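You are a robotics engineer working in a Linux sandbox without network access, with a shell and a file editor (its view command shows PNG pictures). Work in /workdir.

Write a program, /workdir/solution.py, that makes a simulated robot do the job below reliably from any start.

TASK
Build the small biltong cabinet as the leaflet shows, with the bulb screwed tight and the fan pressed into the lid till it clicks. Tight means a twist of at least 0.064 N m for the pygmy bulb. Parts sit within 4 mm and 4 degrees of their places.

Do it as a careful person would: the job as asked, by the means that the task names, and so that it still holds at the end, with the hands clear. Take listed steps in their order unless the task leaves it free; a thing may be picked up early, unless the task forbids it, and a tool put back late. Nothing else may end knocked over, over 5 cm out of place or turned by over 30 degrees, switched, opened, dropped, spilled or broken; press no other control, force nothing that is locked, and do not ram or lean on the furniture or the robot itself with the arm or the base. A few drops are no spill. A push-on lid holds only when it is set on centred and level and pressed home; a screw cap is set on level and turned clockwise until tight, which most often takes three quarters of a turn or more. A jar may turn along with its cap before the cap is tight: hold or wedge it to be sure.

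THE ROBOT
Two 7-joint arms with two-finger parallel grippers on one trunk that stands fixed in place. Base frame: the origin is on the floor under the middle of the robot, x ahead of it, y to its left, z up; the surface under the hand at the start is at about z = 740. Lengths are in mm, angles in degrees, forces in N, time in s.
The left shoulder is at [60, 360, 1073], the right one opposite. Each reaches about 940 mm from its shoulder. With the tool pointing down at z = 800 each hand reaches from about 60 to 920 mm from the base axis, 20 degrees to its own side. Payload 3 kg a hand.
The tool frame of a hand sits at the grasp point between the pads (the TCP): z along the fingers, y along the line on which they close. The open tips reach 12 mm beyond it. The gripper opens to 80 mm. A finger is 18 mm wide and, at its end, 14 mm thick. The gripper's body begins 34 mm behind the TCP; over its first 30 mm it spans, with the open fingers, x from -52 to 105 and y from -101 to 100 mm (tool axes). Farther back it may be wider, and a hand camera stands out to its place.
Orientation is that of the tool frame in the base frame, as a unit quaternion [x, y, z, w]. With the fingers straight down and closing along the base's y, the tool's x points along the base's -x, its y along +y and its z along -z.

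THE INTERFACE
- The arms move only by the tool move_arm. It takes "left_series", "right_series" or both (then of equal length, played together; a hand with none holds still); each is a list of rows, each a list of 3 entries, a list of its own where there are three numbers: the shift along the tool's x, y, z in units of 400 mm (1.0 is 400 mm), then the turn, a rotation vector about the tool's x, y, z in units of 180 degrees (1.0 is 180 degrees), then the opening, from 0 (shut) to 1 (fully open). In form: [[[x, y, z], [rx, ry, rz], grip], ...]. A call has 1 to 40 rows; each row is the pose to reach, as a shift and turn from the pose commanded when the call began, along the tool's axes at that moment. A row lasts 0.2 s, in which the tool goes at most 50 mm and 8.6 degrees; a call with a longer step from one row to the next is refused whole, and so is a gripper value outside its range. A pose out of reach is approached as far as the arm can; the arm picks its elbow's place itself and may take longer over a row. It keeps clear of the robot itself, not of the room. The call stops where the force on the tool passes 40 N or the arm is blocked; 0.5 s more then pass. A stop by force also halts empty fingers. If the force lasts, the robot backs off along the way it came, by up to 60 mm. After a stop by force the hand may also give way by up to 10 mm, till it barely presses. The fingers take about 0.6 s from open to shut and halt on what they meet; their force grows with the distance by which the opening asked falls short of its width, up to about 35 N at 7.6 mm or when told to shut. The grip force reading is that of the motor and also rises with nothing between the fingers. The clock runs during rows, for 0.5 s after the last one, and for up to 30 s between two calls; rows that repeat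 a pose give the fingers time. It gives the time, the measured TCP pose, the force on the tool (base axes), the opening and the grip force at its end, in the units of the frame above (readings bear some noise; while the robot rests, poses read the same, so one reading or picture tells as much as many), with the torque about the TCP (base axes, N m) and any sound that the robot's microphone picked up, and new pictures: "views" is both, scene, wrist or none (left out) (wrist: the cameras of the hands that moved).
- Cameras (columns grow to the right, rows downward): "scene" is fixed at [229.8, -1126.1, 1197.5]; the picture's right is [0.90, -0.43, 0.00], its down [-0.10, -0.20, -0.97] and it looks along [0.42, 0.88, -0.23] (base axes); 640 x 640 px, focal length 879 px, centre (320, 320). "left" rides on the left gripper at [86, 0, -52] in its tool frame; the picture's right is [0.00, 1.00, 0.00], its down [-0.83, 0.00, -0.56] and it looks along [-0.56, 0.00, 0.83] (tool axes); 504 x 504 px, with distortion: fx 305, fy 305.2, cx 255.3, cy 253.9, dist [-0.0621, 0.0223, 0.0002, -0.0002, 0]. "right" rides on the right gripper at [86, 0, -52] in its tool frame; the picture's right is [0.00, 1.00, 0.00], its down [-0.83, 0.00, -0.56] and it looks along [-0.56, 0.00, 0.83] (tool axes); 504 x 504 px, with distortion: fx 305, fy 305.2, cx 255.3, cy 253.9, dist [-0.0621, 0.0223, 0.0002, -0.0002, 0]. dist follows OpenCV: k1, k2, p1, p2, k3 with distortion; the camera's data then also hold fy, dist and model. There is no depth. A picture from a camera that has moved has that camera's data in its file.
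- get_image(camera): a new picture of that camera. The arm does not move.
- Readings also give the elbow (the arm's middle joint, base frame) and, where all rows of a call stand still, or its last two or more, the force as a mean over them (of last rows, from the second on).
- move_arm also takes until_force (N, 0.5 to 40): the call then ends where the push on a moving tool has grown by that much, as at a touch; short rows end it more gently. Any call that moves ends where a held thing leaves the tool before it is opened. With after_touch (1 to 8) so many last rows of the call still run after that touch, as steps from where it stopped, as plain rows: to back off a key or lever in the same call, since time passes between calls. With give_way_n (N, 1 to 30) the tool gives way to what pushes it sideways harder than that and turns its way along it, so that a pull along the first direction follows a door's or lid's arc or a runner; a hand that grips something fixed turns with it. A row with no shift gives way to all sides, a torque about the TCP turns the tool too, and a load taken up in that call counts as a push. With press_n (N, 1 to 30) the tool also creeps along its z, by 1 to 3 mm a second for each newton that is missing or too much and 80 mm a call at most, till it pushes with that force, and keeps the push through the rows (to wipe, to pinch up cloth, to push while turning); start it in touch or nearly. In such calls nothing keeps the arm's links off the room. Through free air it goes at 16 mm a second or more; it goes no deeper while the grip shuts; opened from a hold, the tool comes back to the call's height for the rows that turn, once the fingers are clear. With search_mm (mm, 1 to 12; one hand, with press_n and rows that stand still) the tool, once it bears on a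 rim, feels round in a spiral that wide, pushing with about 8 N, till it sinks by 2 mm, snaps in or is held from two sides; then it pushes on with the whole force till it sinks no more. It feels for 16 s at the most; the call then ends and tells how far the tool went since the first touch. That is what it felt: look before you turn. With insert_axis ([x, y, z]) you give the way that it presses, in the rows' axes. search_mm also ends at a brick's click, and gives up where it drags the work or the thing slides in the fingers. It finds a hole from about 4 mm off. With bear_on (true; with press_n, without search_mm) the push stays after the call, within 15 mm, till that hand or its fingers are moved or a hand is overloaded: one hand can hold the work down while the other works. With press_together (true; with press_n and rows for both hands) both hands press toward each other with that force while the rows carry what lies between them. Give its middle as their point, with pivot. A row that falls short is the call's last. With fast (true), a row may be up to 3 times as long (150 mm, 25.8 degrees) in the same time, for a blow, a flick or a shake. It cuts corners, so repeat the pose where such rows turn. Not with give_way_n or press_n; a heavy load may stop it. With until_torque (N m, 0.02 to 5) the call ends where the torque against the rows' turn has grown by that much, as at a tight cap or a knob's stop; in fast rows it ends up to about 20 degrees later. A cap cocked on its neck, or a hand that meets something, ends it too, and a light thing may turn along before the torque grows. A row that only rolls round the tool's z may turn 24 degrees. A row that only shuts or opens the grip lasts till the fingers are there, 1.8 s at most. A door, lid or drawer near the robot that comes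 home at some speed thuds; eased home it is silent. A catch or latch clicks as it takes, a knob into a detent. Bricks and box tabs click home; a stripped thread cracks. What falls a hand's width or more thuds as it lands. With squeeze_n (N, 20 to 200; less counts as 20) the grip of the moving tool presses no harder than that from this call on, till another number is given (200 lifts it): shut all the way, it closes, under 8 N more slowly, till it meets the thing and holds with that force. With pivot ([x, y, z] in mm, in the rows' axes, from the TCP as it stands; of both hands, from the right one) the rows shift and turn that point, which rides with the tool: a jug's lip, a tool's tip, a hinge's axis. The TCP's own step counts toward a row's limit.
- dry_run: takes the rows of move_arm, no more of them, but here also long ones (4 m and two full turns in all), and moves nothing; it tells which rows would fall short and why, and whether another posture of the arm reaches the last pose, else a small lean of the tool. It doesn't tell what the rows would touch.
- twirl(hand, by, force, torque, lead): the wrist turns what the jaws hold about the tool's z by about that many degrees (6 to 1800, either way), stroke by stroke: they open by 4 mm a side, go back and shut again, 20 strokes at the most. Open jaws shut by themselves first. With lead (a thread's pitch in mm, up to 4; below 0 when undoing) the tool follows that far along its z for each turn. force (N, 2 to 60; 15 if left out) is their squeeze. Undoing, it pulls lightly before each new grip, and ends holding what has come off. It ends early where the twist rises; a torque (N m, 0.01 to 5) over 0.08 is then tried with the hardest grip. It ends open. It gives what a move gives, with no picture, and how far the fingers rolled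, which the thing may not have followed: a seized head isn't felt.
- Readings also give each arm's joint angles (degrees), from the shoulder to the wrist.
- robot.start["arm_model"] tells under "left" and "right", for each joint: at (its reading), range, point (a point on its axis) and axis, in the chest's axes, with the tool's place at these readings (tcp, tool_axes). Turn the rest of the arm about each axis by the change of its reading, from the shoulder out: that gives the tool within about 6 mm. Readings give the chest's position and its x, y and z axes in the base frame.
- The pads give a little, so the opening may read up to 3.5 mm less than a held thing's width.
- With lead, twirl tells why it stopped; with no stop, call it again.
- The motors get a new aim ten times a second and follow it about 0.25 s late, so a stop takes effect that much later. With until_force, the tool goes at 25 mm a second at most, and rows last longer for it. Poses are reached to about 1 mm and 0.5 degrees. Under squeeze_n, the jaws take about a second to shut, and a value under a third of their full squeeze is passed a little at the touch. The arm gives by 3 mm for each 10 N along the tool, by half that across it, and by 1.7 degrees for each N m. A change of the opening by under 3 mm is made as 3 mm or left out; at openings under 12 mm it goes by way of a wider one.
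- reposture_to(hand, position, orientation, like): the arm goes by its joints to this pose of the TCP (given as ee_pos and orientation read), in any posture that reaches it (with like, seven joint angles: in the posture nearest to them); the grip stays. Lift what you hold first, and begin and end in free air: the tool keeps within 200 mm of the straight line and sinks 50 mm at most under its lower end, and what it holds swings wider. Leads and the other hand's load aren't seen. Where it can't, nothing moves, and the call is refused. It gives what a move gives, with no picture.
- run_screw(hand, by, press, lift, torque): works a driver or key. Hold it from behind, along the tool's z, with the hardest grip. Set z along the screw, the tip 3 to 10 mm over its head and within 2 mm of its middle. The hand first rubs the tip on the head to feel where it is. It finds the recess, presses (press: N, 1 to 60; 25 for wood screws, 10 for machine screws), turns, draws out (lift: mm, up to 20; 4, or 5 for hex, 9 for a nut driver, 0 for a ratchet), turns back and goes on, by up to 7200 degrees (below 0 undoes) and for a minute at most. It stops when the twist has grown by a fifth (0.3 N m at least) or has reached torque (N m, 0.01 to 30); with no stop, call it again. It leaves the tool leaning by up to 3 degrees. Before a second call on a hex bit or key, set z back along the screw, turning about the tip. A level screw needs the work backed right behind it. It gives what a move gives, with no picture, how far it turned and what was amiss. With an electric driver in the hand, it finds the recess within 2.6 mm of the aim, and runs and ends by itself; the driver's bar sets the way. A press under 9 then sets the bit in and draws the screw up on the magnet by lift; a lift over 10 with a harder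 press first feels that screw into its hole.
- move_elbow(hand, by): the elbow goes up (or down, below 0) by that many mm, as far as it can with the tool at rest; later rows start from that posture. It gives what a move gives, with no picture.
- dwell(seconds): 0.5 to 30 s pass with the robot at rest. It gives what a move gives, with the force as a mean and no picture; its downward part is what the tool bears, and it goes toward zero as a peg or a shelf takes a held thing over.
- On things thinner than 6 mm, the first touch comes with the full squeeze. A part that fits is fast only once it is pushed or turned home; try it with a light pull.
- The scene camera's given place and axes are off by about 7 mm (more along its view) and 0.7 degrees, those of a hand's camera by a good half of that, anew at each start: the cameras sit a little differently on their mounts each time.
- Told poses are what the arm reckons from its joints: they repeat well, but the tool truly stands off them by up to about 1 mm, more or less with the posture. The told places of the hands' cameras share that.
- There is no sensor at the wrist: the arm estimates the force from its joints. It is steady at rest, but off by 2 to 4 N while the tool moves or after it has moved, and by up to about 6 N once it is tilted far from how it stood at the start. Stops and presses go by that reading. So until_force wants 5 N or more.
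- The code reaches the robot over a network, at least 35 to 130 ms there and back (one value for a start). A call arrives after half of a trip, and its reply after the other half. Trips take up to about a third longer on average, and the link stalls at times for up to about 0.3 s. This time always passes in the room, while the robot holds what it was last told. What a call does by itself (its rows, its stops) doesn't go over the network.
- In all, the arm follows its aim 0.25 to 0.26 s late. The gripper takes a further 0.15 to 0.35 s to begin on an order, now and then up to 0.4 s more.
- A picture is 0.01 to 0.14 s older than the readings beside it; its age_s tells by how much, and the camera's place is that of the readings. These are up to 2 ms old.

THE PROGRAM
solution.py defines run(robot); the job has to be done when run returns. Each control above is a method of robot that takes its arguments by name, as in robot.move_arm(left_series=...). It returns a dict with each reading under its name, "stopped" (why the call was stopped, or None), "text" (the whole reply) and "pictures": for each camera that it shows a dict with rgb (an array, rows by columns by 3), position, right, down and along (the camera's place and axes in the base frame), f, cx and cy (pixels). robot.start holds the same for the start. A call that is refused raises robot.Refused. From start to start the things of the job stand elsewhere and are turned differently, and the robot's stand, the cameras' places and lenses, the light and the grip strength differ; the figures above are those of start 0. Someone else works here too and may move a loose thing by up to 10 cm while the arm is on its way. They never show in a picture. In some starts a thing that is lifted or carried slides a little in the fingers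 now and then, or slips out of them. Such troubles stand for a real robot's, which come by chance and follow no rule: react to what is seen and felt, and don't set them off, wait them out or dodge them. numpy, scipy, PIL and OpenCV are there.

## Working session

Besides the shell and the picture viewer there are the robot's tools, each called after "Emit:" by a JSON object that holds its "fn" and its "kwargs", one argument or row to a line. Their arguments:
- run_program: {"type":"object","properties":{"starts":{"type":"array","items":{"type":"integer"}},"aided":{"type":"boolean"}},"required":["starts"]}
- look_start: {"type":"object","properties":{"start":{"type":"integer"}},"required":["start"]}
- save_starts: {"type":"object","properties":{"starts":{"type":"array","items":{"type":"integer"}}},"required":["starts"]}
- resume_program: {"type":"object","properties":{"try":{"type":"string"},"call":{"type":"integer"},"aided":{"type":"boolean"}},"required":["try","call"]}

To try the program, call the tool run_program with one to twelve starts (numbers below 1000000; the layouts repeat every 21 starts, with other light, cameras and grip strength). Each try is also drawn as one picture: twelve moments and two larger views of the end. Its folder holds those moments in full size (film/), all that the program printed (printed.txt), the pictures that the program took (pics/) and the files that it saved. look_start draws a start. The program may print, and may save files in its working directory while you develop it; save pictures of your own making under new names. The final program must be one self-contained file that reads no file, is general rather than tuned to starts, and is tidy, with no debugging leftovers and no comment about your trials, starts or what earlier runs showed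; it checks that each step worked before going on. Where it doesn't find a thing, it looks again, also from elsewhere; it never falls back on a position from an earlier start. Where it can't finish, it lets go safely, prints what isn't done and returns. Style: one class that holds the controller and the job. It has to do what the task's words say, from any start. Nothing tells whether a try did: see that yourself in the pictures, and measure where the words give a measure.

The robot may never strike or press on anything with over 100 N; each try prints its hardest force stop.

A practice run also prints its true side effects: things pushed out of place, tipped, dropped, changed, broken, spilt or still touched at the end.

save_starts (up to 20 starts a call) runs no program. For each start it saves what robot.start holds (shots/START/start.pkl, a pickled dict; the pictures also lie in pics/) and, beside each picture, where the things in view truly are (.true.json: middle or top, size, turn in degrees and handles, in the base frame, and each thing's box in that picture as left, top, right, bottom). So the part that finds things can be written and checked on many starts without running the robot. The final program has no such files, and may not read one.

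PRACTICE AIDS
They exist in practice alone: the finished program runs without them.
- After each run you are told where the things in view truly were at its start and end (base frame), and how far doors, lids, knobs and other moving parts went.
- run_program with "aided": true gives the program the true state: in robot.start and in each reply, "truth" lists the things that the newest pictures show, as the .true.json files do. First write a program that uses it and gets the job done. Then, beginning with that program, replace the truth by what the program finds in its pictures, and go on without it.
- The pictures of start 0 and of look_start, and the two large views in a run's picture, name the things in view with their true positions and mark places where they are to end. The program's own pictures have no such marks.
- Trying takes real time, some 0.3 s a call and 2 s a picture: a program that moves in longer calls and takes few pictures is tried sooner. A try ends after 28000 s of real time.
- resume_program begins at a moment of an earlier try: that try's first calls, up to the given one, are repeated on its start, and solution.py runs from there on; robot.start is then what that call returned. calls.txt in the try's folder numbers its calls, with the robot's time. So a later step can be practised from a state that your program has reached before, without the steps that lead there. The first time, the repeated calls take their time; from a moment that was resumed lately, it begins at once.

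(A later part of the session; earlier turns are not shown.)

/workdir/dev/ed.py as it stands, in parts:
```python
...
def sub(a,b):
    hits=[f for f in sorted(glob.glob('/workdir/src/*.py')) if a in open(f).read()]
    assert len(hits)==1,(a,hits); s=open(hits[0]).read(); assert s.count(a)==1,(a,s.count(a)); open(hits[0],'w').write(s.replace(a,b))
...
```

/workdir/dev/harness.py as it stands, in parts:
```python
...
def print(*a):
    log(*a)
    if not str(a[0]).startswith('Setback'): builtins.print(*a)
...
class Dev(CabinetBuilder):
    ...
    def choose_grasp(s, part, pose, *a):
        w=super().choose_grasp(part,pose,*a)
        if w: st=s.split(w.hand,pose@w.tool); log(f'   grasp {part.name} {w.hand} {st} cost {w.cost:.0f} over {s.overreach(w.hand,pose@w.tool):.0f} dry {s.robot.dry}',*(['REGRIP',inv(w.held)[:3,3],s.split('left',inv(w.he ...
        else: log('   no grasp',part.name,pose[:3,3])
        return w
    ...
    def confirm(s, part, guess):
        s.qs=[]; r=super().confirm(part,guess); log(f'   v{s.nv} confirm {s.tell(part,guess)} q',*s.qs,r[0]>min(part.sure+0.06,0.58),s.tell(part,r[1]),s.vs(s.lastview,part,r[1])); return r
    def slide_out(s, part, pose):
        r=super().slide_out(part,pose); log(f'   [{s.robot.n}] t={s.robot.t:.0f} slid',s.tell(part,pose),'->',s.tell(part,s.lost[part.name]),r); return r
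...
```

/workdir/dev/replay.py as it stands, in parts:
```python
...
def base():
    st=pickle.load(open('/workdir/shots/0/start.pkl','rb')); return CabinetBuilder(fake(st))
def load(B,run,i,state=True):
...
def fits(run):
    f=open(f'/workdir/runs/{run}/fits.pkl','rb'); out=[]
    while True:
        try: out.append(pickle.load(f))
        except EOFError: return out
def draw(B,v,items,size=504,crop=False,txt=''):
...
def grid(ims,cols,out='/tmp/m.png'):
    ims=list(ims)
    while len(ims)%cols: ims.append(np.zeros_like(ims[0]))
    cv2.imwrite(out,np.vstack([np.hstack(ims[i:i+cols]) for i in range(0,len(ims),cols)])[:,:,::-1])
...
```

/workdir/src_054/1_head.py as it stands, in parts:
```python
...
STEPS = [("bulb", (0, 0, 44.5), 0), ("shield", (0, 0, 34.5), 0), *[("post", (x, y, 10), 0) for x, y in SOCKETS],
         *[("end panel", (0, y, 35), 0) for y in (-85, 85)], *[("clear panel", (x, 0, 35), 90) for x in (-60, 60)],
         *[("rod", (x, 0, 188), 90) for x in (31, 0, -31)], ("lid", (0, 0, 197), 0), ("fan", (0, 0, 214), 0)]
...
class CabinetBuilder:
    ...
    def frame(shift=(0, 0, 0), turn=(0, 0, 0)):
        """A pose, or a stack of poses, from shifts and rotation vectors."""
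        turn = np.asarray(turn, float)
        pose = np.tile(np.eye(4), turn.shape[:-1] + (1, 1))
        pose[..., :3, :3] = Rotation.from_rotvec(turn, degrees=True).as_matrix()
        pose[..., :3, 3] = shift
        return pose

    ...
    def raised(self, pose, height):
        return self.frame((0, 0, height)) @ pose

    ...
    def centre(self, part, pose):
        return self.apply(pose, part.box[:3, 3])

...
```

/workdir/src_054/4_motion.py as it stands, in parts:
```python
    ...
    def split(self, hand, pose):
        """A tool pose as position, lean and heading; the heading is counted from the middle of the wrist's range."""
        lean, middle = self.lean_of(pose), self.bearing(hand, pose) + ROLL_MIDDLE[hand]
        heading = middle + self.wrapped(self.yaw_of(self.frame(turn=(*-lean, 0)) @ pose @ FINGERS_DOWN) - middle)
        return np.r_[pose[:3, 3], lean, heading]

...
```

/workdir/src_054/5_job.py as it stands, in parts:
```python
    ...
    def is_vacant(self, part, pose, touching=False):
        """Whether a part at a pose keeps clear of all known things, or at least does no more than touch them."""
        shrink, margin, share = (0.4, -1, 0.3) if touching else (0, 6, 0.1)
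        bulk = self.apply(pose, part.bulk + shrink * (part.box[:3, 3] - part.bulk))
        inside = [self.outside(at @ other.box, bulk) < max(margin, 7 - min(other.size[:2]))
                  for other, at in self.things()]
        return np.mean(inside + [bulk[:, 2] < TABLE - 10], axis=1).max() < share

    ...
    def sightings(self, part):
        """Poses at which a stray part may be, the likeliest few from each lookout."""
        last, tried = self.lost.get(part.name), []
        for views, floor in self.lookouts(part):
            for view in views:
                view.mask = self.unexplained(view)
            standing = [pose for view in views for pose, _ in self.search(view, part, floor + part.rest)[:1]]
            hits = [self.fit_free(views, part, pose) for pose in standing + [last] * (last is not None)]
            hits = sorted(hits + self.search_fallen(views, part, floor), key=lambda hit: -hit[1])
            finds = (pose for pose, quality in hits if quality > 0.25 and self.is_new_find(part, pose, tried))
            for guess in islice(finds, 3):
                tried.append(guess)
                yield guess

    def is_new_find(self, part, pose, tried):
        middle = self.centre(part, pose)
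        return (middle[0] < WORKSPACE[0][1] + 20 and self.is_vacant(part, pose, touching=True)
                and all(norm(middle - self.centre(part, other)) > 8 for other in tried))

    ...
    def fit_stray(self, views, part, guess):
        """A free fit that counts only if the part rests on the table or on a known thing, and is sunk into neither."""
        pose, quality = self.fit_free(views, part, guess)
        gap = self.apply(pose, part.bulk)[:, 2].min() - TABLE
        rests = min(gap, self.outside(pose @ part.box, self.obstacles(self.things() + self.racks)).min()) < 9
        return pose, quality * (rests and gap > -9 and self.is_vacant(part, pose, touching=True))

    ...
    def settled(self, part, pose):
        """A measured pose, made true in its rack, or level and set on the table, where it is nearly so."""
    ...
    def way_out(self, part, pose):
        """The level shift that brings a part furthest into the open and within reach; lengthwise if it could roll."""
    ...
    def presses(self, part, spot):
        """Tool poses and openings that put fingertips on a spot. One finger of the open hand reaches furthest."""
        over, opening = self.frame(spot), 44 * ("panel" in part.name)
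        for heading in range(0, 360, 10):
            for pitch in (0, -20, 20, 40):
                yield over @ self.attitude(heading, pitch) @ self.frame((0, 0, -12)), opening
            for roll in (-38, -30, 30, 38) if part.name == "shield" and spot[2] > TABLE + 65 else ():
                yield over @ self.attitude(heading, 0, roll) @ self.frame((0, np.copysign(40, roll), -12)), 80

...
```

```bash
cd /workdir/dev; cat replay.py; echo -----; cat r20.py; echo -----; cat ed.py; echo ----; cat mk.sh mkrig.sh; ls
```

```text
from t1 import *
def base():
    st=pickle.load(open('/workdir/shots/0/start.pkl','rb')); return CabinetBuilder(fake(st))
def load(B,run,i,state=True):
    d=pickle.load(open(f'/workdir/runs/{run}/v{i:03d}.pkl','rb')); v=NS(**d); v.tint=None; v.mask=1
    v.rgb=cv2.imread(f'/workdir/runs/{run}/v{i:03d}.png')[:,:,::-1].astype(np.float32)
    logs=np.log(cv2.GaussianBlur(v.rgb,(0,0),1.0)+4); v.chroma=logs[...,:2]-logs[...,1:]-v.grey
    B.mount_error=d['mount_error']; B.width=d['width']; B.tool[v.hand]=v.tool; v.gripper=B.own_boxes(v.hand)
    if state:
        B.loose=[(B.parts[n],P) for n,P in d['loose']]; B.built=[(B.parts[n],P) for n,P in d['built']]; B.cabinet=d['cabinet']
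        B.racks=[(B.parts[n].rack,P) for n,P in d.get('racks',[])]; B.lost=dict(d.get('lost',{}))
        B.load=d['load'] and NS(**dict(d['load'],part=B.parts[d['load']['part']]))
    return v
def fits(run):
    f=open(f'/workdir/runs/{run}/fits.pkl','rb'); out=[]
    while True:
        try: out.append(pickle.load(f))
        except EOFError: return out
def draw(B,v,items,size=504,crop=False,txt=''):
    im=v.rgb.astype(np.uint8).copy(); U=[]
    for part,pose in items:
        P,a,_=B.outline(v,B.shape_at(part,pose),B.screens(v,part,pose)); U.append(B.project(v,P))
    A=np.concatenate(U) if U else np.zeros((0,2)); c=np.array([252,252.]); r=252
    if crop and len(A): c=(A.min(0)+A.max(0))/2; r=min(252,np.ptp(A,axis=0).max()/2+20)
    k=size/(2*r); im=cv2.warpAffine(im,np.array([[k,0,size/2-k*c[0]],[0,k,size/2-k*c[1]]]),(size,size),flags=cv2.INTER_CUBIC)
    for n,u in enumerate(U):
        for p in (u-c)*k+size/2: cv2.circle(im,(int(p[0]*16),int(p[1]*16)),12,[(0,255,0),(255,0,255),(0,255,255)][n%3],-1,cv2.LINE_AA,4)
    cv2.putText(im,txt,(4,14),0,0.45,(255,255,0),1); return im
def grid(ims,cols,out='/tmp/m.png'):
    ims=list(ims)
    while len(ims)%cols: ims.append(np.zeros_like(ims[0]))
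    cv2.imwrite(out,np.vstack([np.hstack(ims[i:i+cols]) for i in range(0,len(ims),cols)])[:,:,::-1])
def drawq(B,v,part,pose,size=600,txt=''):
    P,a,_=B.outline(v,B.shape_at(part,pose),B.screens(v,part,pose)); U=B.project(v,P)
    L=B.layers(v,part,1); k=np.rint(np.arctan2(a[:,1],a[:,0])*16/2/np.pi).astype(int)%16
    q=L[k,np.rint(U[:,1]).astype(int),np.rint(U[:,0]).astype(int)]
    c=(U.min(0)+U.max(0))/2 if len(U) else np.array([252,252.]); r=min(252,np.ptp(U,axis=0).max()/2+20) if len(U) else 252; z=size/(2*r)
    im=cv2.warpAffine(v.rgb.astype(np.uint8),np.array([[z,0,size/2-z*c[0]],[0,z,size/2-z*c[1]]]),(size,size),flags=cv2.INTER_CUBIC)
    for p,s in zip((U-c)*z+size/2,q): cv2.circle(im,(int(p[0]*16),int(p[1]*16)),24,(int(255*(1-s)),int(255*s),0 if s>0.3 else 255),-1,cv2.LINE_AA,4)
    cv2.putText(im,txt+' %.2f'%q.mean(),(4,14),0,0.45,(255,255,0),1); return im
-----
from replay import *
import warnings,re; warnings.simplefilter('ignore')
B=base()
for f in sorted(glob.glob('/workdir/runs/04[0-9]*/log.txt')+glob.glob('/workdir/runs/05[0-2]*/log.txt')):
    run=f.split('/')[-2]; F=None; seen=0
    for l in open(f):
        m=re.search(r'v(\d+) confirm (\S+) q (.*) (True|False) (\S+)',l)
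        if not m or not glob.glob(f'/workdir/runs/{run}/v{int(m.group(1)):03d}.pkl'): continue
        F=F or fits(run); i=int(m.group(1)); ff=[x for x in F if x[0]==i][0]; p=B.parts[ff[2]]
        if p.name=="fan" or "041_" in run or "042_" in run or (p.name=="bulb" and seen>2 and "139" not in run): continue
        seen+=1
        if seen>7 and '140' not in run: continue
        V=[load(B,run,k) for k in (i-2,i-1,i)]; B.views_round=lambda *a:V
        q,P=B.confirm(p,ff[3]); o=np.array(list(map(float,re.findall(r'-?\d+',m.group(5))))); same=m.group(4)=='True' and q>0.55 and norm(o[:3]-B.centre(p,P))<4; tot=globals().get('tot',0)+1
        if not same and (m.group(4)=='True' or q>0.35): print(tot,run[:12],i,p.name,'old',max(map(float,m.group(3).split())),m.group(4)[0],m.group(5),'new %.2f'%q,B.centre(p,P).round(),round(np.degrees(np.arccos(P[2,2]))),flush=True)
-----
import glob
def sub(a,b):
    hits=[f for f in sorted(glob.glob('/workdir/src/*.py')) if a in open(f).read()]
    assert len(hits)==1,(a,hits); s=open(hits[0]).read(); assert s.count(a)==1,(a,s.count(a)); open(hits[0],'w').write(s.replace(a,b))
def method(name,new):
    """replace a whole method by new text ('' deletes it)"""
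    import re
    for f in sorted(glob.glob('/workdir/src/*.py')):
        s=open(f).read(); m=re.search(r'(    @staticmethod\n)?    def %s\(.*?(?=\n\n    [@d#]|\n\n\n|\n*\Z)'%name,s,re.S)
        if m:
            open(f,'w').write(s[:m.start()]+new.strip('\n')+s[m.end():] if new else s[:m.start()]+s[m.end()+2:]); return
    raise KeyError(name)
----
#!/bin/bash
cd /workdir; cat src/[1-5]_*.py > solution.py
[ "$1" = final ] || cat dev/harness.py >> solution.py
python3 -m py_compile solution.py && wc -l solution.py
#!/bin/bash
# usage: mkrig.sh "{'post':0.5}" upto
cd /workdir; dev/mk.sh; echo "DROP=$1; UPTO=${2:-99}" >> solution.py
__pycache__
cam.py
drops.py
e1.py
e10.py
e11.py
e12.py
e13.py
e14.py
e15.py
e2.py
e3.py
e4.py
e5.py
e6.py
e7.py
e8.py
e9.py
ed.py
explib.py
fitlib.py
harness.py
mk.sh
mkexp.sh
mkrig.sh
mont.py
p1.py
p10.py
p11.py
p12.py
p13.py
p14.py
p15.py
p2.py
p3.py
p4.py
p5.py
p6.py
p7.py
p8.py
p9.py
plain.py
r1.py
r10.py
r11.py
r12.py
r13.py
r14.py
r15.py
r16.py
r17.py
r18.py
r19.py
r2.py
r20.py
r3.py
r4.py
r5.py
r6.py
r7.py
r8.py
r9.py
raw.py
refit.py
replay.py
sheet.py
show.py
smoke.py
stats.py
sum.sh
t1.py
t10.py
t11.py
t12.py
t13.py
t14.py
t15.py
t16.py
t17.py
t18.py
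t19.py
t2.py
t20.py
t21.py
t22.py
t23.py
t24.py
t25.py
t26.py
t27.py
t28.py
t29.py
t3.py
t30.py
t31.py
t32.py
t33.py
t34.py
t35.py
t36.py
t37.py
t38.py
t39.py
t4.py
t40.py
t41.py
t42.py
t43.py
t44.py
t45.py
t5.py
t6.py
t7.py
t8.py
t9.py
vis.py
x1.py
x2.py
x3.py
x4.py
x5.py
x6.py
x7.py
x8.py
x9.py
```

```bash
cd /workdir/dev; cat harness.py
```

```text
# ---------------- dev harness
import pickle, time, traceback, sys, builtins
np.set_printoptions(precision=1, suppress=True, linewidth=220)
NAMES={'cabinet base':'base','pygmy bulb':'bulb','slotted drip shield':'shield','grooved post':'post','notched end panel':'end panel','clear wide panel':'clear panel','hanging rod':'rod','cabinet lid':'lid','blue fan':'fan'}
def log(*a): builtins.print(*a,file=open('log.txt','a'))
def print(*a):
    log(*a)
    if not str(a[0]).startswith('Setback'): builtins.print(*a)
DROP={}; UPTO=99; TMAX=3000; RNG=np.random.default_rng()
RANGE={'base':230,'bulb':300,'shield':400,'fan':260,'post':400,'end panel':720,'clear panel':800,'rod':560,'lid':680}
class Spy:
    def __init__(s, r): s.r=r; s.start=r.start; s.Refused=r.Refused; s.n=0; s.truth=None; s.t=0; s.B=None; s.inhand=None; s.fuse=None; s.verbose=0; s.dry=0
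    def __getattr__(s, k):
        def f(**kw):
            if k=='dry_run':
                rep=s.r.dry_run(**kw); s.n+=1; s.dry+=1; return rep
            L=s.B and s.B.load; cut=False
            if L and k=='move_arm' and s.fuse is not None and L.hand+'_series' in kw:
                rows=kw[L.hand+'_series']; P=np.array([[0,0,0]]+[r[0] for r in rows])*400; d=np.cumsum(norm(np.diff(P,axis=0),axis=1))
                if d[-1]<s.fuse: s.fuse-=d[-1]
                else:
                    i=max(0,int(np.argmax(d>=s.fuse))-1); rows=(rows+[rows[-1]]*3)[:min(40,i+4)]; s.fuse=None; cut=True
                    kw=dict(kw); kw[L.hand+'_series']=[[a,b,min(1,(L.part.jaws[0]+10)/80) if j>=i else g] for j,(a,b,g) in enumerate(rows)]
            rep=getattr(s.r,k)(**kw); s.n+=1; s.t=rep.get('t',s.t)
            if cut: rep=dict(rep,stopped='(rig) the held thing left the tool')
            if k=='get_image': s.truth=rep.get('truth')
            else:
                h='left' if 'left_series' in kw or kw.get('hand')=='left' else 'right'
                if rep.get('heard'): log(f'   [{s.n}] t={s.t:.0f} HEARD',rep['heard'])
                if rep['stopped'] and 'as much as was asked' not in rep['stopped'] and 'twist' not in rep['stopped']: log(f'   [{s.n}] t={s.t:.0f} STOP',rep['stopped'][:120],rep[h+'_ee_pos'],rep[h+'_gripper_width'],rep[h+'_joint angles'] if 'blocked' in rep['stopped'] else '')
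                if kw.get('press_n',0) and len(kw[h+'_series'])>3: log('   drag',s.B.tool[h][:3,3],'->',rep[h+'_ee_pos'],rep[h+'_ft_force'],s.B.split(h,s.B.tool[h])[3:])
                if k=='twirl': log('   twirl',rep.get('fingers rolled'),rep[h+'_ee_pos'],(rep['stopped'] or '')[-30:])
                s.last=rep
                if k=='reposture_to': log(f'   [{s.n}] REPOSTURE',s.B.joints[h],'->',rep[h+'_joint angles'])
                if (k=='move_arm' and not rep['stopped'] and norm((s.B.tool[h]@np.r_[np.array(kw[h+'_series'][-1][0])*400,1])[:3]-rep[h+'_ee_pos'])>4 and not kw.get('press_n')): log(f'   [{s.n}] SHORT',k,rep[h+'_ee_pos'],rep[h+'_joint angles'],rep['text'][:s.verbose].replace('\n',' '))
            L=s.B and s.B.load
            if L and k!='get_image' and 'left the tool' in str(rep['stopped']):
                s.r.dwell(seconds=1); s.n+=1
                for cam in('scene',L.hand):
                    r2=s.r.get_image(camera=cam); s.n+=1
                    cv2.imwrite(f'drop{s.n}_{cam}.png',r2['pictures'][cam]['rgb'][:,:,::-1])
                    log('   FELL',L.part.name,'from',L.origin is not None and L.origin[:3,3],'bottom',s.B.load_pose()[2,3].round(),[(t['centre'],t['tilt']) for t in r2.get('truth',[]) if NAMES.get(t['name'])==L.part.name and all(norm(s.B.centre(p,P)-t['centre'])>15 for p,P in s.B.things() if p is L.part)],cam)
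            elif L and rep.get('truth') and k!='get_image':
                T=s.B.frame(rep[L.hand+'_ee_pos'],Rotation.from_quat(rep[L.hand+'_orientation']).as_rotvec(degrees=True))
                tr=[t for t in rep['truth'] if NAMES.get(t['name'])==L.part.name]
                if tr:
                    t=min(tr,key=lambda t:norm(s.B.centre(L.part,T@L.held)-t['centre'])); c=s.B.apply(inv(T),t['centre'])
                    if not hasattr(L,'c'): L.c=c
                    if norm(c-L.c)>3: log(f"   [{s.n}] t={s.t:.0f} DRIFT {L.part.name}",c-L.c,'tilt',t['tilt'],'at',t['centre'],'tcp',T[:3,3],'w',rep[L.hand+'_gripper_width']); L.c=c
            return rep
        return f
class Dev(CabinetBuilder):
    nv=0; late=False
    def look(s, hand):
        if s.robot.t>TMAX and not s.late: s.late=True; raise LookupError('OUT OF TEST TIME')
        v=super().look(hand); s.nv+=1; v.id=s.nv; v.truth=s.robot.truth
        cv2.imwrite(f'v{v.id:03d}.png', v.rgb.astype(np.uint8)[:,:,::-1])
        pickle.dump(dict({k:x for k,x in vars(v).items() if k not in('rgb','chroma')},grey=s.grey[hand],mount_error=dict(s.mount_error),width=dict(s.width),loose=[(p.name,P) for p,P in s.loose],built=[(p.name,P) for p,P in s.built],cabinet=s.cabinet,load=s.load and dict(vars(s.load),part=s.load.part.name),call=s.robot.n,mounts=s.mounts,greys=s.grey,opening=s.opening,racks=[(next(p.name for p in s.parts.values() if p.rack is r),P) for r,P in s.racks],lost=s.lost),open(f'v{v.id:03d}.pkl','wb'))
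        return v
    def vs(s, view, part, pose):
        n={'post top':'post'}.get(part.name,part.name)
        tr=[t for t in view.truth or [] if NAMES.get(t['name'])==n]
        if not tr: return ''
        zc={'base':28.5,'lid':16,'shield':38.5}.get(n,part.box[2,3]); c=s.apply(pose,(0,0,zc))
        t=min(tr,key=lambda t:norm(c-t['centre']))
        return f"err {c-t['centre']} tilt {t['tilt']}"+(f" dyaw {s.wrapped(s.yaw_of(pose)-t['yaw'],90):.1f}" if part.symmetry else '')
    def fit(s, views, part, pose, spread, pivot=None, slack=3):
        P,q=super().fit(views,part,pose,spread,pivot,slack); view=views[-1]
        who=sys._getframe(1).f_code.co_name
        if who=='attune': log('   pads q%.2f'%q,(P-pose)[:3,3]); return P,q
        if who=='fit_resting': who=sys._getframe(2).f_code.co_name
        pv=pose if pivot is None else pivot; d=inv(pv)@P@inv(pose)@pv
        pickle.dump((view.id,who,part.name,pose,spread,pivot,P,q),open('fits.pkl','ab'))
        if who=='see_load': s.qs.append(round(q,2))
        elif who not in('scan','search','<listcomp>','see_loose','search_fallen','fit_free','<genexpr>'): log(f'   v{view.id} {who} {part.name} q{q:.2f} at {P[:3,3]} d {d[:3,3]} {s.turn_of(d)}',s.vs(view,part,P))
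        return P,q
    def see_load(s, view):
        s.qs=[]; L=s.load; h=L.held
        try: return super().see_load(view)
        finally: d=inv(L.pivot)@L.held@inv(h)@L.pivot; log(f'   v{view.id} see_load {L.part.name} q',*s.qs,f'd {d[:3,3]} {s.turn_of(d)}',s.vs(view,L.part,view.tool@L.held))
    def see_loose(s, view, part, pose):
        P,q=super().see_loose(view,part,pose); log(f'   v{view.id} see_loose {part.name} q{q:.2f} at {P[:3,3]} d {(P-pose)[:3,3]} {s.turn_of(inv(pose)@P)}',s.vs(view,part,P)); return P,q
    def scan(s, views, parts):
        n=len(s.loose); super().scan(views,parts); log(f'   v{s.nv} scan:',*[f'{p.name}({P[0,3]:.0f},{P[1,3]:.0f},{P[2,3]:.0f})' for p,P in s.loose[n:]])
    def choose_grasp(s, part, pose, *a):
        w=super().choose_grasp(part,pose,*a)
        if w: st=s.split(w.hand,pose@w.tool); log(f'   grasp {part.name} {w.hand} {st} cost {w.cost:.0f} over {s.overreach(w.hand,pose@w.tool):.0f} dry {s.robot.dry}',*(['REGRIP',inv(w.held)[:3,3],s.split('left',inv(w.held))[3:5]] if w.spare else []))
        else: log('   no grasp',part.name,pose[:3,3])
        return w
    def sink(s, seat, height, force, step=1.5):
        h=super().sink(seat,height,force,step)
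        if step<4 or h: log(f'   sink to {height:.1f} F{force}: {s.height_over(seat):.1f}',h,(inv(seat)@s.load_pose())[:2,3],s.robot.last[s.load.hand+'_ft_force'])
        return h
    def set_jaws(s, hand, opening, **k):
        super().set_jaws(hand,opening,**k); log(f'   [{s.robot.n}] t={s.robot.t:.0f} jaws {opening} -> {s.width[hand]}',s.tool[hand][:3,3])
    def line_up(s, seat):
        n=s.robot.n; super().line_up(seat); d=inv(seat)@s.load_pose(); log(f'   lined up in {s.robot.n-n}',d[:3,3].round(2).tolist(),s.turn_of(d).round(2).tolist())
    def calibrate(s, hand):
        super().calibrate(hand); m=s.mount_error[hand]; log('   mount',hand,m[:3,3].round(2).tolist(),s.turn_of(m).round(2).tolist(),'cab',s.cabinet[:3,3],round(s.yaw_of(s.cabinet),2))
    def tell(s, part, P): return f'({s.centre(part,P).round().astype(int)}|{np.degrees(np.arccos(np.clip(P[2,2],-1,1))):.0f})'.replace(' ',',')
    def search_fallen(s, views, part, floor):
        t0=time.time(); H=super().search_fallen(views,part,floor); s.lastview=views[-1]
        log(f'   v{s.nv} search_fallen {part.name} {time.time()-t0:.0f}s',*[f'{q:.2f}{s.tell(part,P)}' for P,q in sorted(H,key=lambda h:-h[1])[:4]],'truth',{(*t['centre'],t['tilt']) for v in views for t in v.truth or [] if NAMES.get(t['name'])==part.name and t['tilt']>3}); return H
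    def fit_free(s, views, part, pose):
        P,q=super().fit_free(views,part,pose); s.qs=getattr(s,'qs',[])+[round(q,2)]; s.lastview=views[-1]; return P,q
    def confirm(s, part, guess):
        s.qs=[]; r=super().confirm(part,guess); log(f'   v{s.nv} confirm {s.tell(part,guess)} q',*s.qs,r[0]>min(part.sure+0.06,0.58),s.tell(part,r[1]),s.vs(s.lastview,part,r[1])); return r
    def slide_out(s, part, pose):
        r=super().slide_out(part,pose); log(f'   [{s.robot.n}] t={s.robot.t:.0f} slid',s.tell(part,pose),'->',s.tell(part,s.lost[part.name]),r); return r
    def square_up(s, seat):
        log('   SQUARE'); super().square_up(seat)
    def lower_to(s, place):
        L=s.load; log(f'   lower_to {L.part.name} {s.tell(L.part,place)} tool',s.split(L.hand,place@inv(L.held)).round()); return super().lower_to(place)
    def pick(s, way, pose):
        n=way.part.name; s.robot.fuse=None
        if s.robot.start.get('truth') and RNG.random()<DROP.get(n,0)*(1 if s.fresh else 0.0): s.robot.fuse=RNG.uniform(10,RANGE[n]+250*(n=='fan' and len(s.built)>10)); log('   FUSE',n,round(s.robot.fuse))
        r=super().pick(way,pose); s.fresh=s.fresh and not r
        if not r: log('   pick failed')
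        return r
    def engages(s, seat): s.robot.fuse=None; return super().engages(seat)
    def install(s, part, place):
        if s.robot.start.get('truth') and len(s.built)>=UPTO: raise LookupError('END OF TEST')
        return super().install(part,place)
    def attempt(s, action, *a):
        s.fresh=True
        log(f'== [{s.robot.n}] t={s.robot.t:.0f} real={time.time()-T0:.0f}',action.__name__,a and getattr(a[0],'name',a[0]),'J',*[np.round(j[:3]).astype(int) for j in s.joints.values()])
        return super().attempt(action,*a)
def run(robot):
    global T0; T0=time.time()
    try:
        R=Spy(robot); R.B=Dev(R); R.B.build()
    except Exception: print(traceback.format_exc()[-600:])
def A(x):
    if isinstance(x,tuple): return np.array(x[1])
    if isinstance(x,dict): return {k:A(v) for k,v in x.items()}
    if isinstance(x,list): return [A(v) for v in x]
    return x
def restore(robot):
    global T0; T0=time.time(); R=Spy(robot); st=dict(robot.start)
    if not st.get('pictures') or len(st['pictures'])<3: st['pictures']={h:robot.get_image(camera=h)['pictures'][h] for h in SHOULDER}
    R.start=st; B=R.B=Dev(R)
    if 'STATE' in globals():
        d=A(STATE); B.mount_error=d['mount_error']; B.grey={h:np.float32(g) for h,g in d['greys'].items()}; B.mounts=d['mounts']; B.cabinet=d['cabinet']; B.opening=d['opening']
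        B.loose=[(B.parts[n],P) for n,P in d['loose']]; B.built=[(B.parts[n],P) for n,P in d['built']]
        B.load=d['load'] and SimpleNamespace(**dict(d['load'],part=B.parts[d['load']['part']]))
        if hasattr(B,'racks'): B.racks=[(B.parts[n].rack,P) for n,P in d['racks']] if d['racks'] else [(p.rack,P) for p,P in B.loose if p.rest]+[(B.parts['post'].rack,B.frame((x,y,746))) for x in (738,802) for y in (353,417)]; B.lost=d.get('lost') or {}
    return B
```

```bash
cd /workdir/dev; cat > e20.py <<'EOF'
from ed import *
sub('''        """Poses at which a stray part may be, the likeliest few from each lookout."""
        last, tried = self.lost.get(part.name), []
''','''        """Poses at which a stray part may be: in its seat if it fell there, then the likeliest from each lookout."""
        last, tried = self.lost.get(part.name), []
        if self.built and last is not None and not part.symmetry:
            position = next(position for name, position, _ in STEPS if name == part.name)
            seat = self.raised(self.cabinet @ self.frame(position), part.stop)
            if norm((seat - last)[:2, 3]) < 40:
                yield seat
''')
sub('''            for pitch in (0, -20, 20, 40):''','''            for pitch in range(-20, 41, 10):''')
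sub('''        return pose, quality * (rests and gap > -9 and self.is_vacant(part, pose, touching=True))''',
'''        return pose, quality * (rests and gap > -9 and self.is_new_find(part, pose, []))''')
EOF
python3 e20.py; ./mk.sh; cat > r21.py <<'EOF'
from replay import *
import warnings,time; warnings.simplefilter('ignore')
B=base(); p=B.parts['bulb']
V=[load(B,'054_start148',k) for k in (26,27,28)]; B.views_round=lambda *a:V
g=next(B.sightings(p)); q,P=B.confirm(p,g); print(q,B.centre(p,P),P[2,2])
P=B.settled(p,P); B.can_follow=lambda *a:True; w=B.choose_grasp(p,P); print(P[:3,3],w.hand,w.spare,w.cost)
ims=[draw(B,v,[(p,P)],400,True) for v in V]
V=[load(B,'054_start153',k) for k in (29,30,31)]; B.views_round=lambda *a:V
ff=[x for x in fits('054_start153') if x[0]==31][0]
q,P=B.confirm(p,ff[3]); P=B.settled(p,P); print(q,B.centre(p,P),P[:3,2])
ims+=[draw(B,v,[(p,P)],400) for v in V]; grid(ims,3)
print(B.way_out(p,P))
B.drag=lambda hand,part,pose,tools: print(hand,[B.split(hand,t) for t in tools])
t=time.time(); print(B.slide_out(p,P),time.time()-t)
EOF
python3 r21.py
```

```text
1894 solution.py
0.6772572162768241 [597.32 160.51 818.16] 0.9999192223561713
[597.32 160.51 790.66] right False 0.2786038040150912
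0.6034021516450876 [812.65 302.65 756.49] [ 0.99  0.06 -0.12]
[-78.35 -16.15   0.  ]
left [array([812.65, 296.65, 781.18,  30.  ,  -0.  ,  90.  ]), array([734.3 , 280.5 , 781.18,  30.  ,  -0.  ,  90.  ])]
True 1.330122470855713
```

View /tmp/m.png

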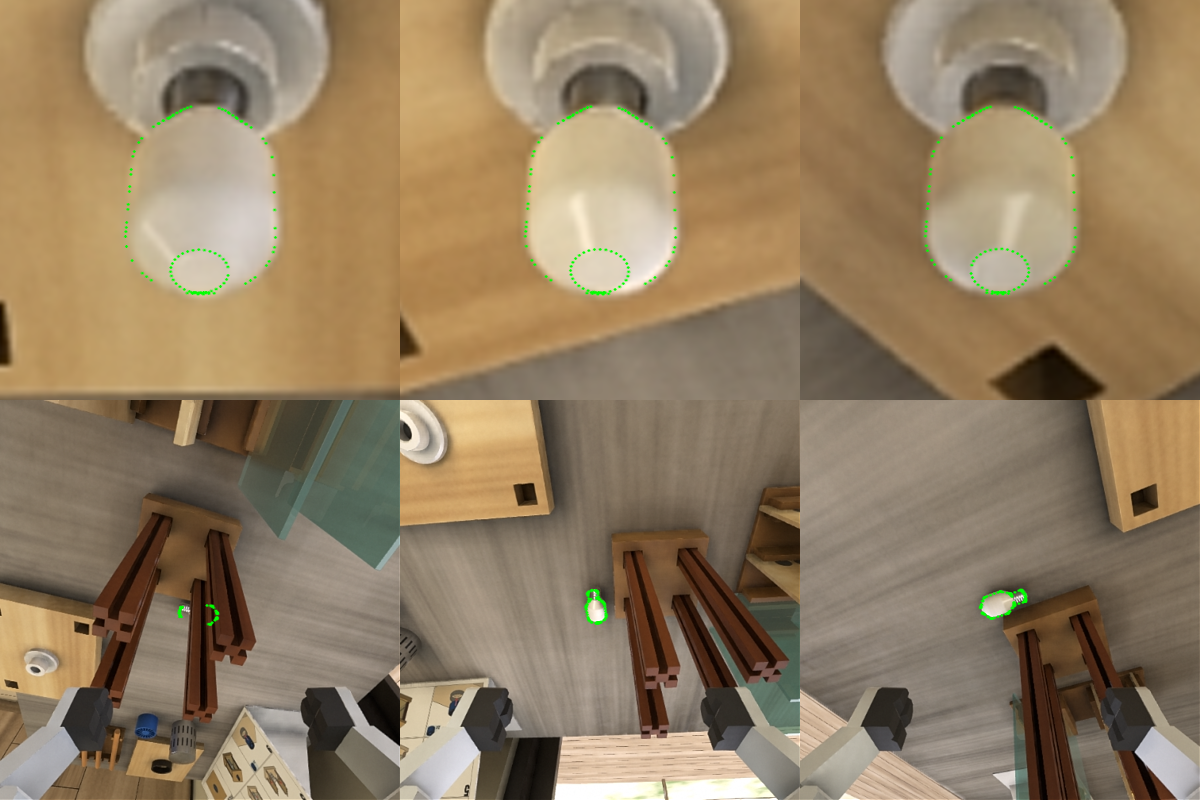

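```bash
cd /workdir; awk 'length>120' src/*.py; (cd dev; python3 smoke.py q 0 2>&1 | tail -3); dev/mkrig.sh "{'end panel':0.2,'clear panel':0.2,'rod':0.2,'lid':0.35,'bulb':0.3}" 99; cat dev/sum.sh; cat dev/drops.py
```

```text
    between_supports end panel 16 [ 598.   140.  1050.5   -0.    -0.    90. ]
The cabinet is built.
0 397 3326 84 over 2 roll 138 7s base:l-9/0/c0 fan:r29/0/c0 shield:r205/42/c27 rod:r90/0/c76 rod:r90/0/c73 lid:r195/21/c11 fan:r20/0/c0
1894 solution.py
#!/bin/bash
# usage: sum.sh runnumber
for d in /workdir/runs/$1_start*; do echo "## $(basename $d): $(tail -1 $d/log.txt | cut -c1-110)"; grep -E "Setback|FELL|HEARD|STOP|DRIFT|scan:$" $d/log.txt | grep -v "HEARD snap" | cut -c1-170 | sed 's/  */ /g' | uniq | head -${2:-12}; done
import sys,glob,re
for d in sorted(glob.glob(f'/workdir/runs/{sys.argv[1]}_start*')):
    L=open(d+'/log.txt').read().split('\n'); print('##',d.split('/')[-1],[l for l in L if l][-1][:70])
    steps='\n'.join(L).split('\n== ')
    for st in steps:
        if not re.search('Setback|Stopped, as (?!END)|Error|SQUARE|pick failed',st): continue
        out=[]
        for l in st.split('\n'):
            l=re.sub(r'\s+',' ',l).replace('[ ','[').replace('. ',' ').replace('.]',']')
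            if m:=re.match(r' FUSE \D+(\d+)',l): out.append('f'+m[1])
            elif m:=re.match(r' FELL .*bottom (\d+)\S* (.*) scene',l): out.append('FELL z%s %s'%(m[1],re.sub(r'\.0|[ \[\]]','',m[2])))
            elif m:=re.match(r' v(\d+) confirm (\S+) q (.*) (True|False)',l): out.append(f'v{m[1]}c{m[2]}{max(map(float,m[3].split())):.2f}{m[4][0]}')
            elif m:=re.match(r' grasp \D+ (l|r)\w+ \[(.*?)\] cost (\d+).*?(REGRIP|$)',l):
                a=[float(x) for x in m[2].split()]; out.append(f"G{m[1]}{(a[3]**2+a[4]**2)**.5:.0f}/c{m[3]}{'R' if m[4] else ''}")
            elif m:=re.match(r' lower_to \D+ (\S+) tool \[(.*)\]',l):
                a=[float(x) for x in m[2].split()]; out.append(f"put{m[1]}{(a[3]**2+a[4]**2)**.5:.0f}")
            elif 'slid' in l and '->' in l: out.append('drag')
            elif 'no grasp' in l: out.append('nograsp')
            elif 'pick failed' in l or 'SQUARE' in l: out.append(l.strip()[:20])
            elif l.startswith('Setback') and 'slipped' not in l: out.append('!'+l[9:60])
            elif 'STOP' in l and 'left the tool' not in l: out.append('STOP'+l.split('STOP')[1][:50])
            elif 'STOP' in l and 'rig' not in l: out.append('REALSLIP')
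            elif 'Error' in l: out.append(l[:150])
        print('  ',st.split('\n')[0].split('real=')[1].split(' J ')[0].split(' ',1)[1].replace('install ',''),':',' '.join(out)[:int(sys.argv[2]) if len(sys.argv)>2 else 420])
```

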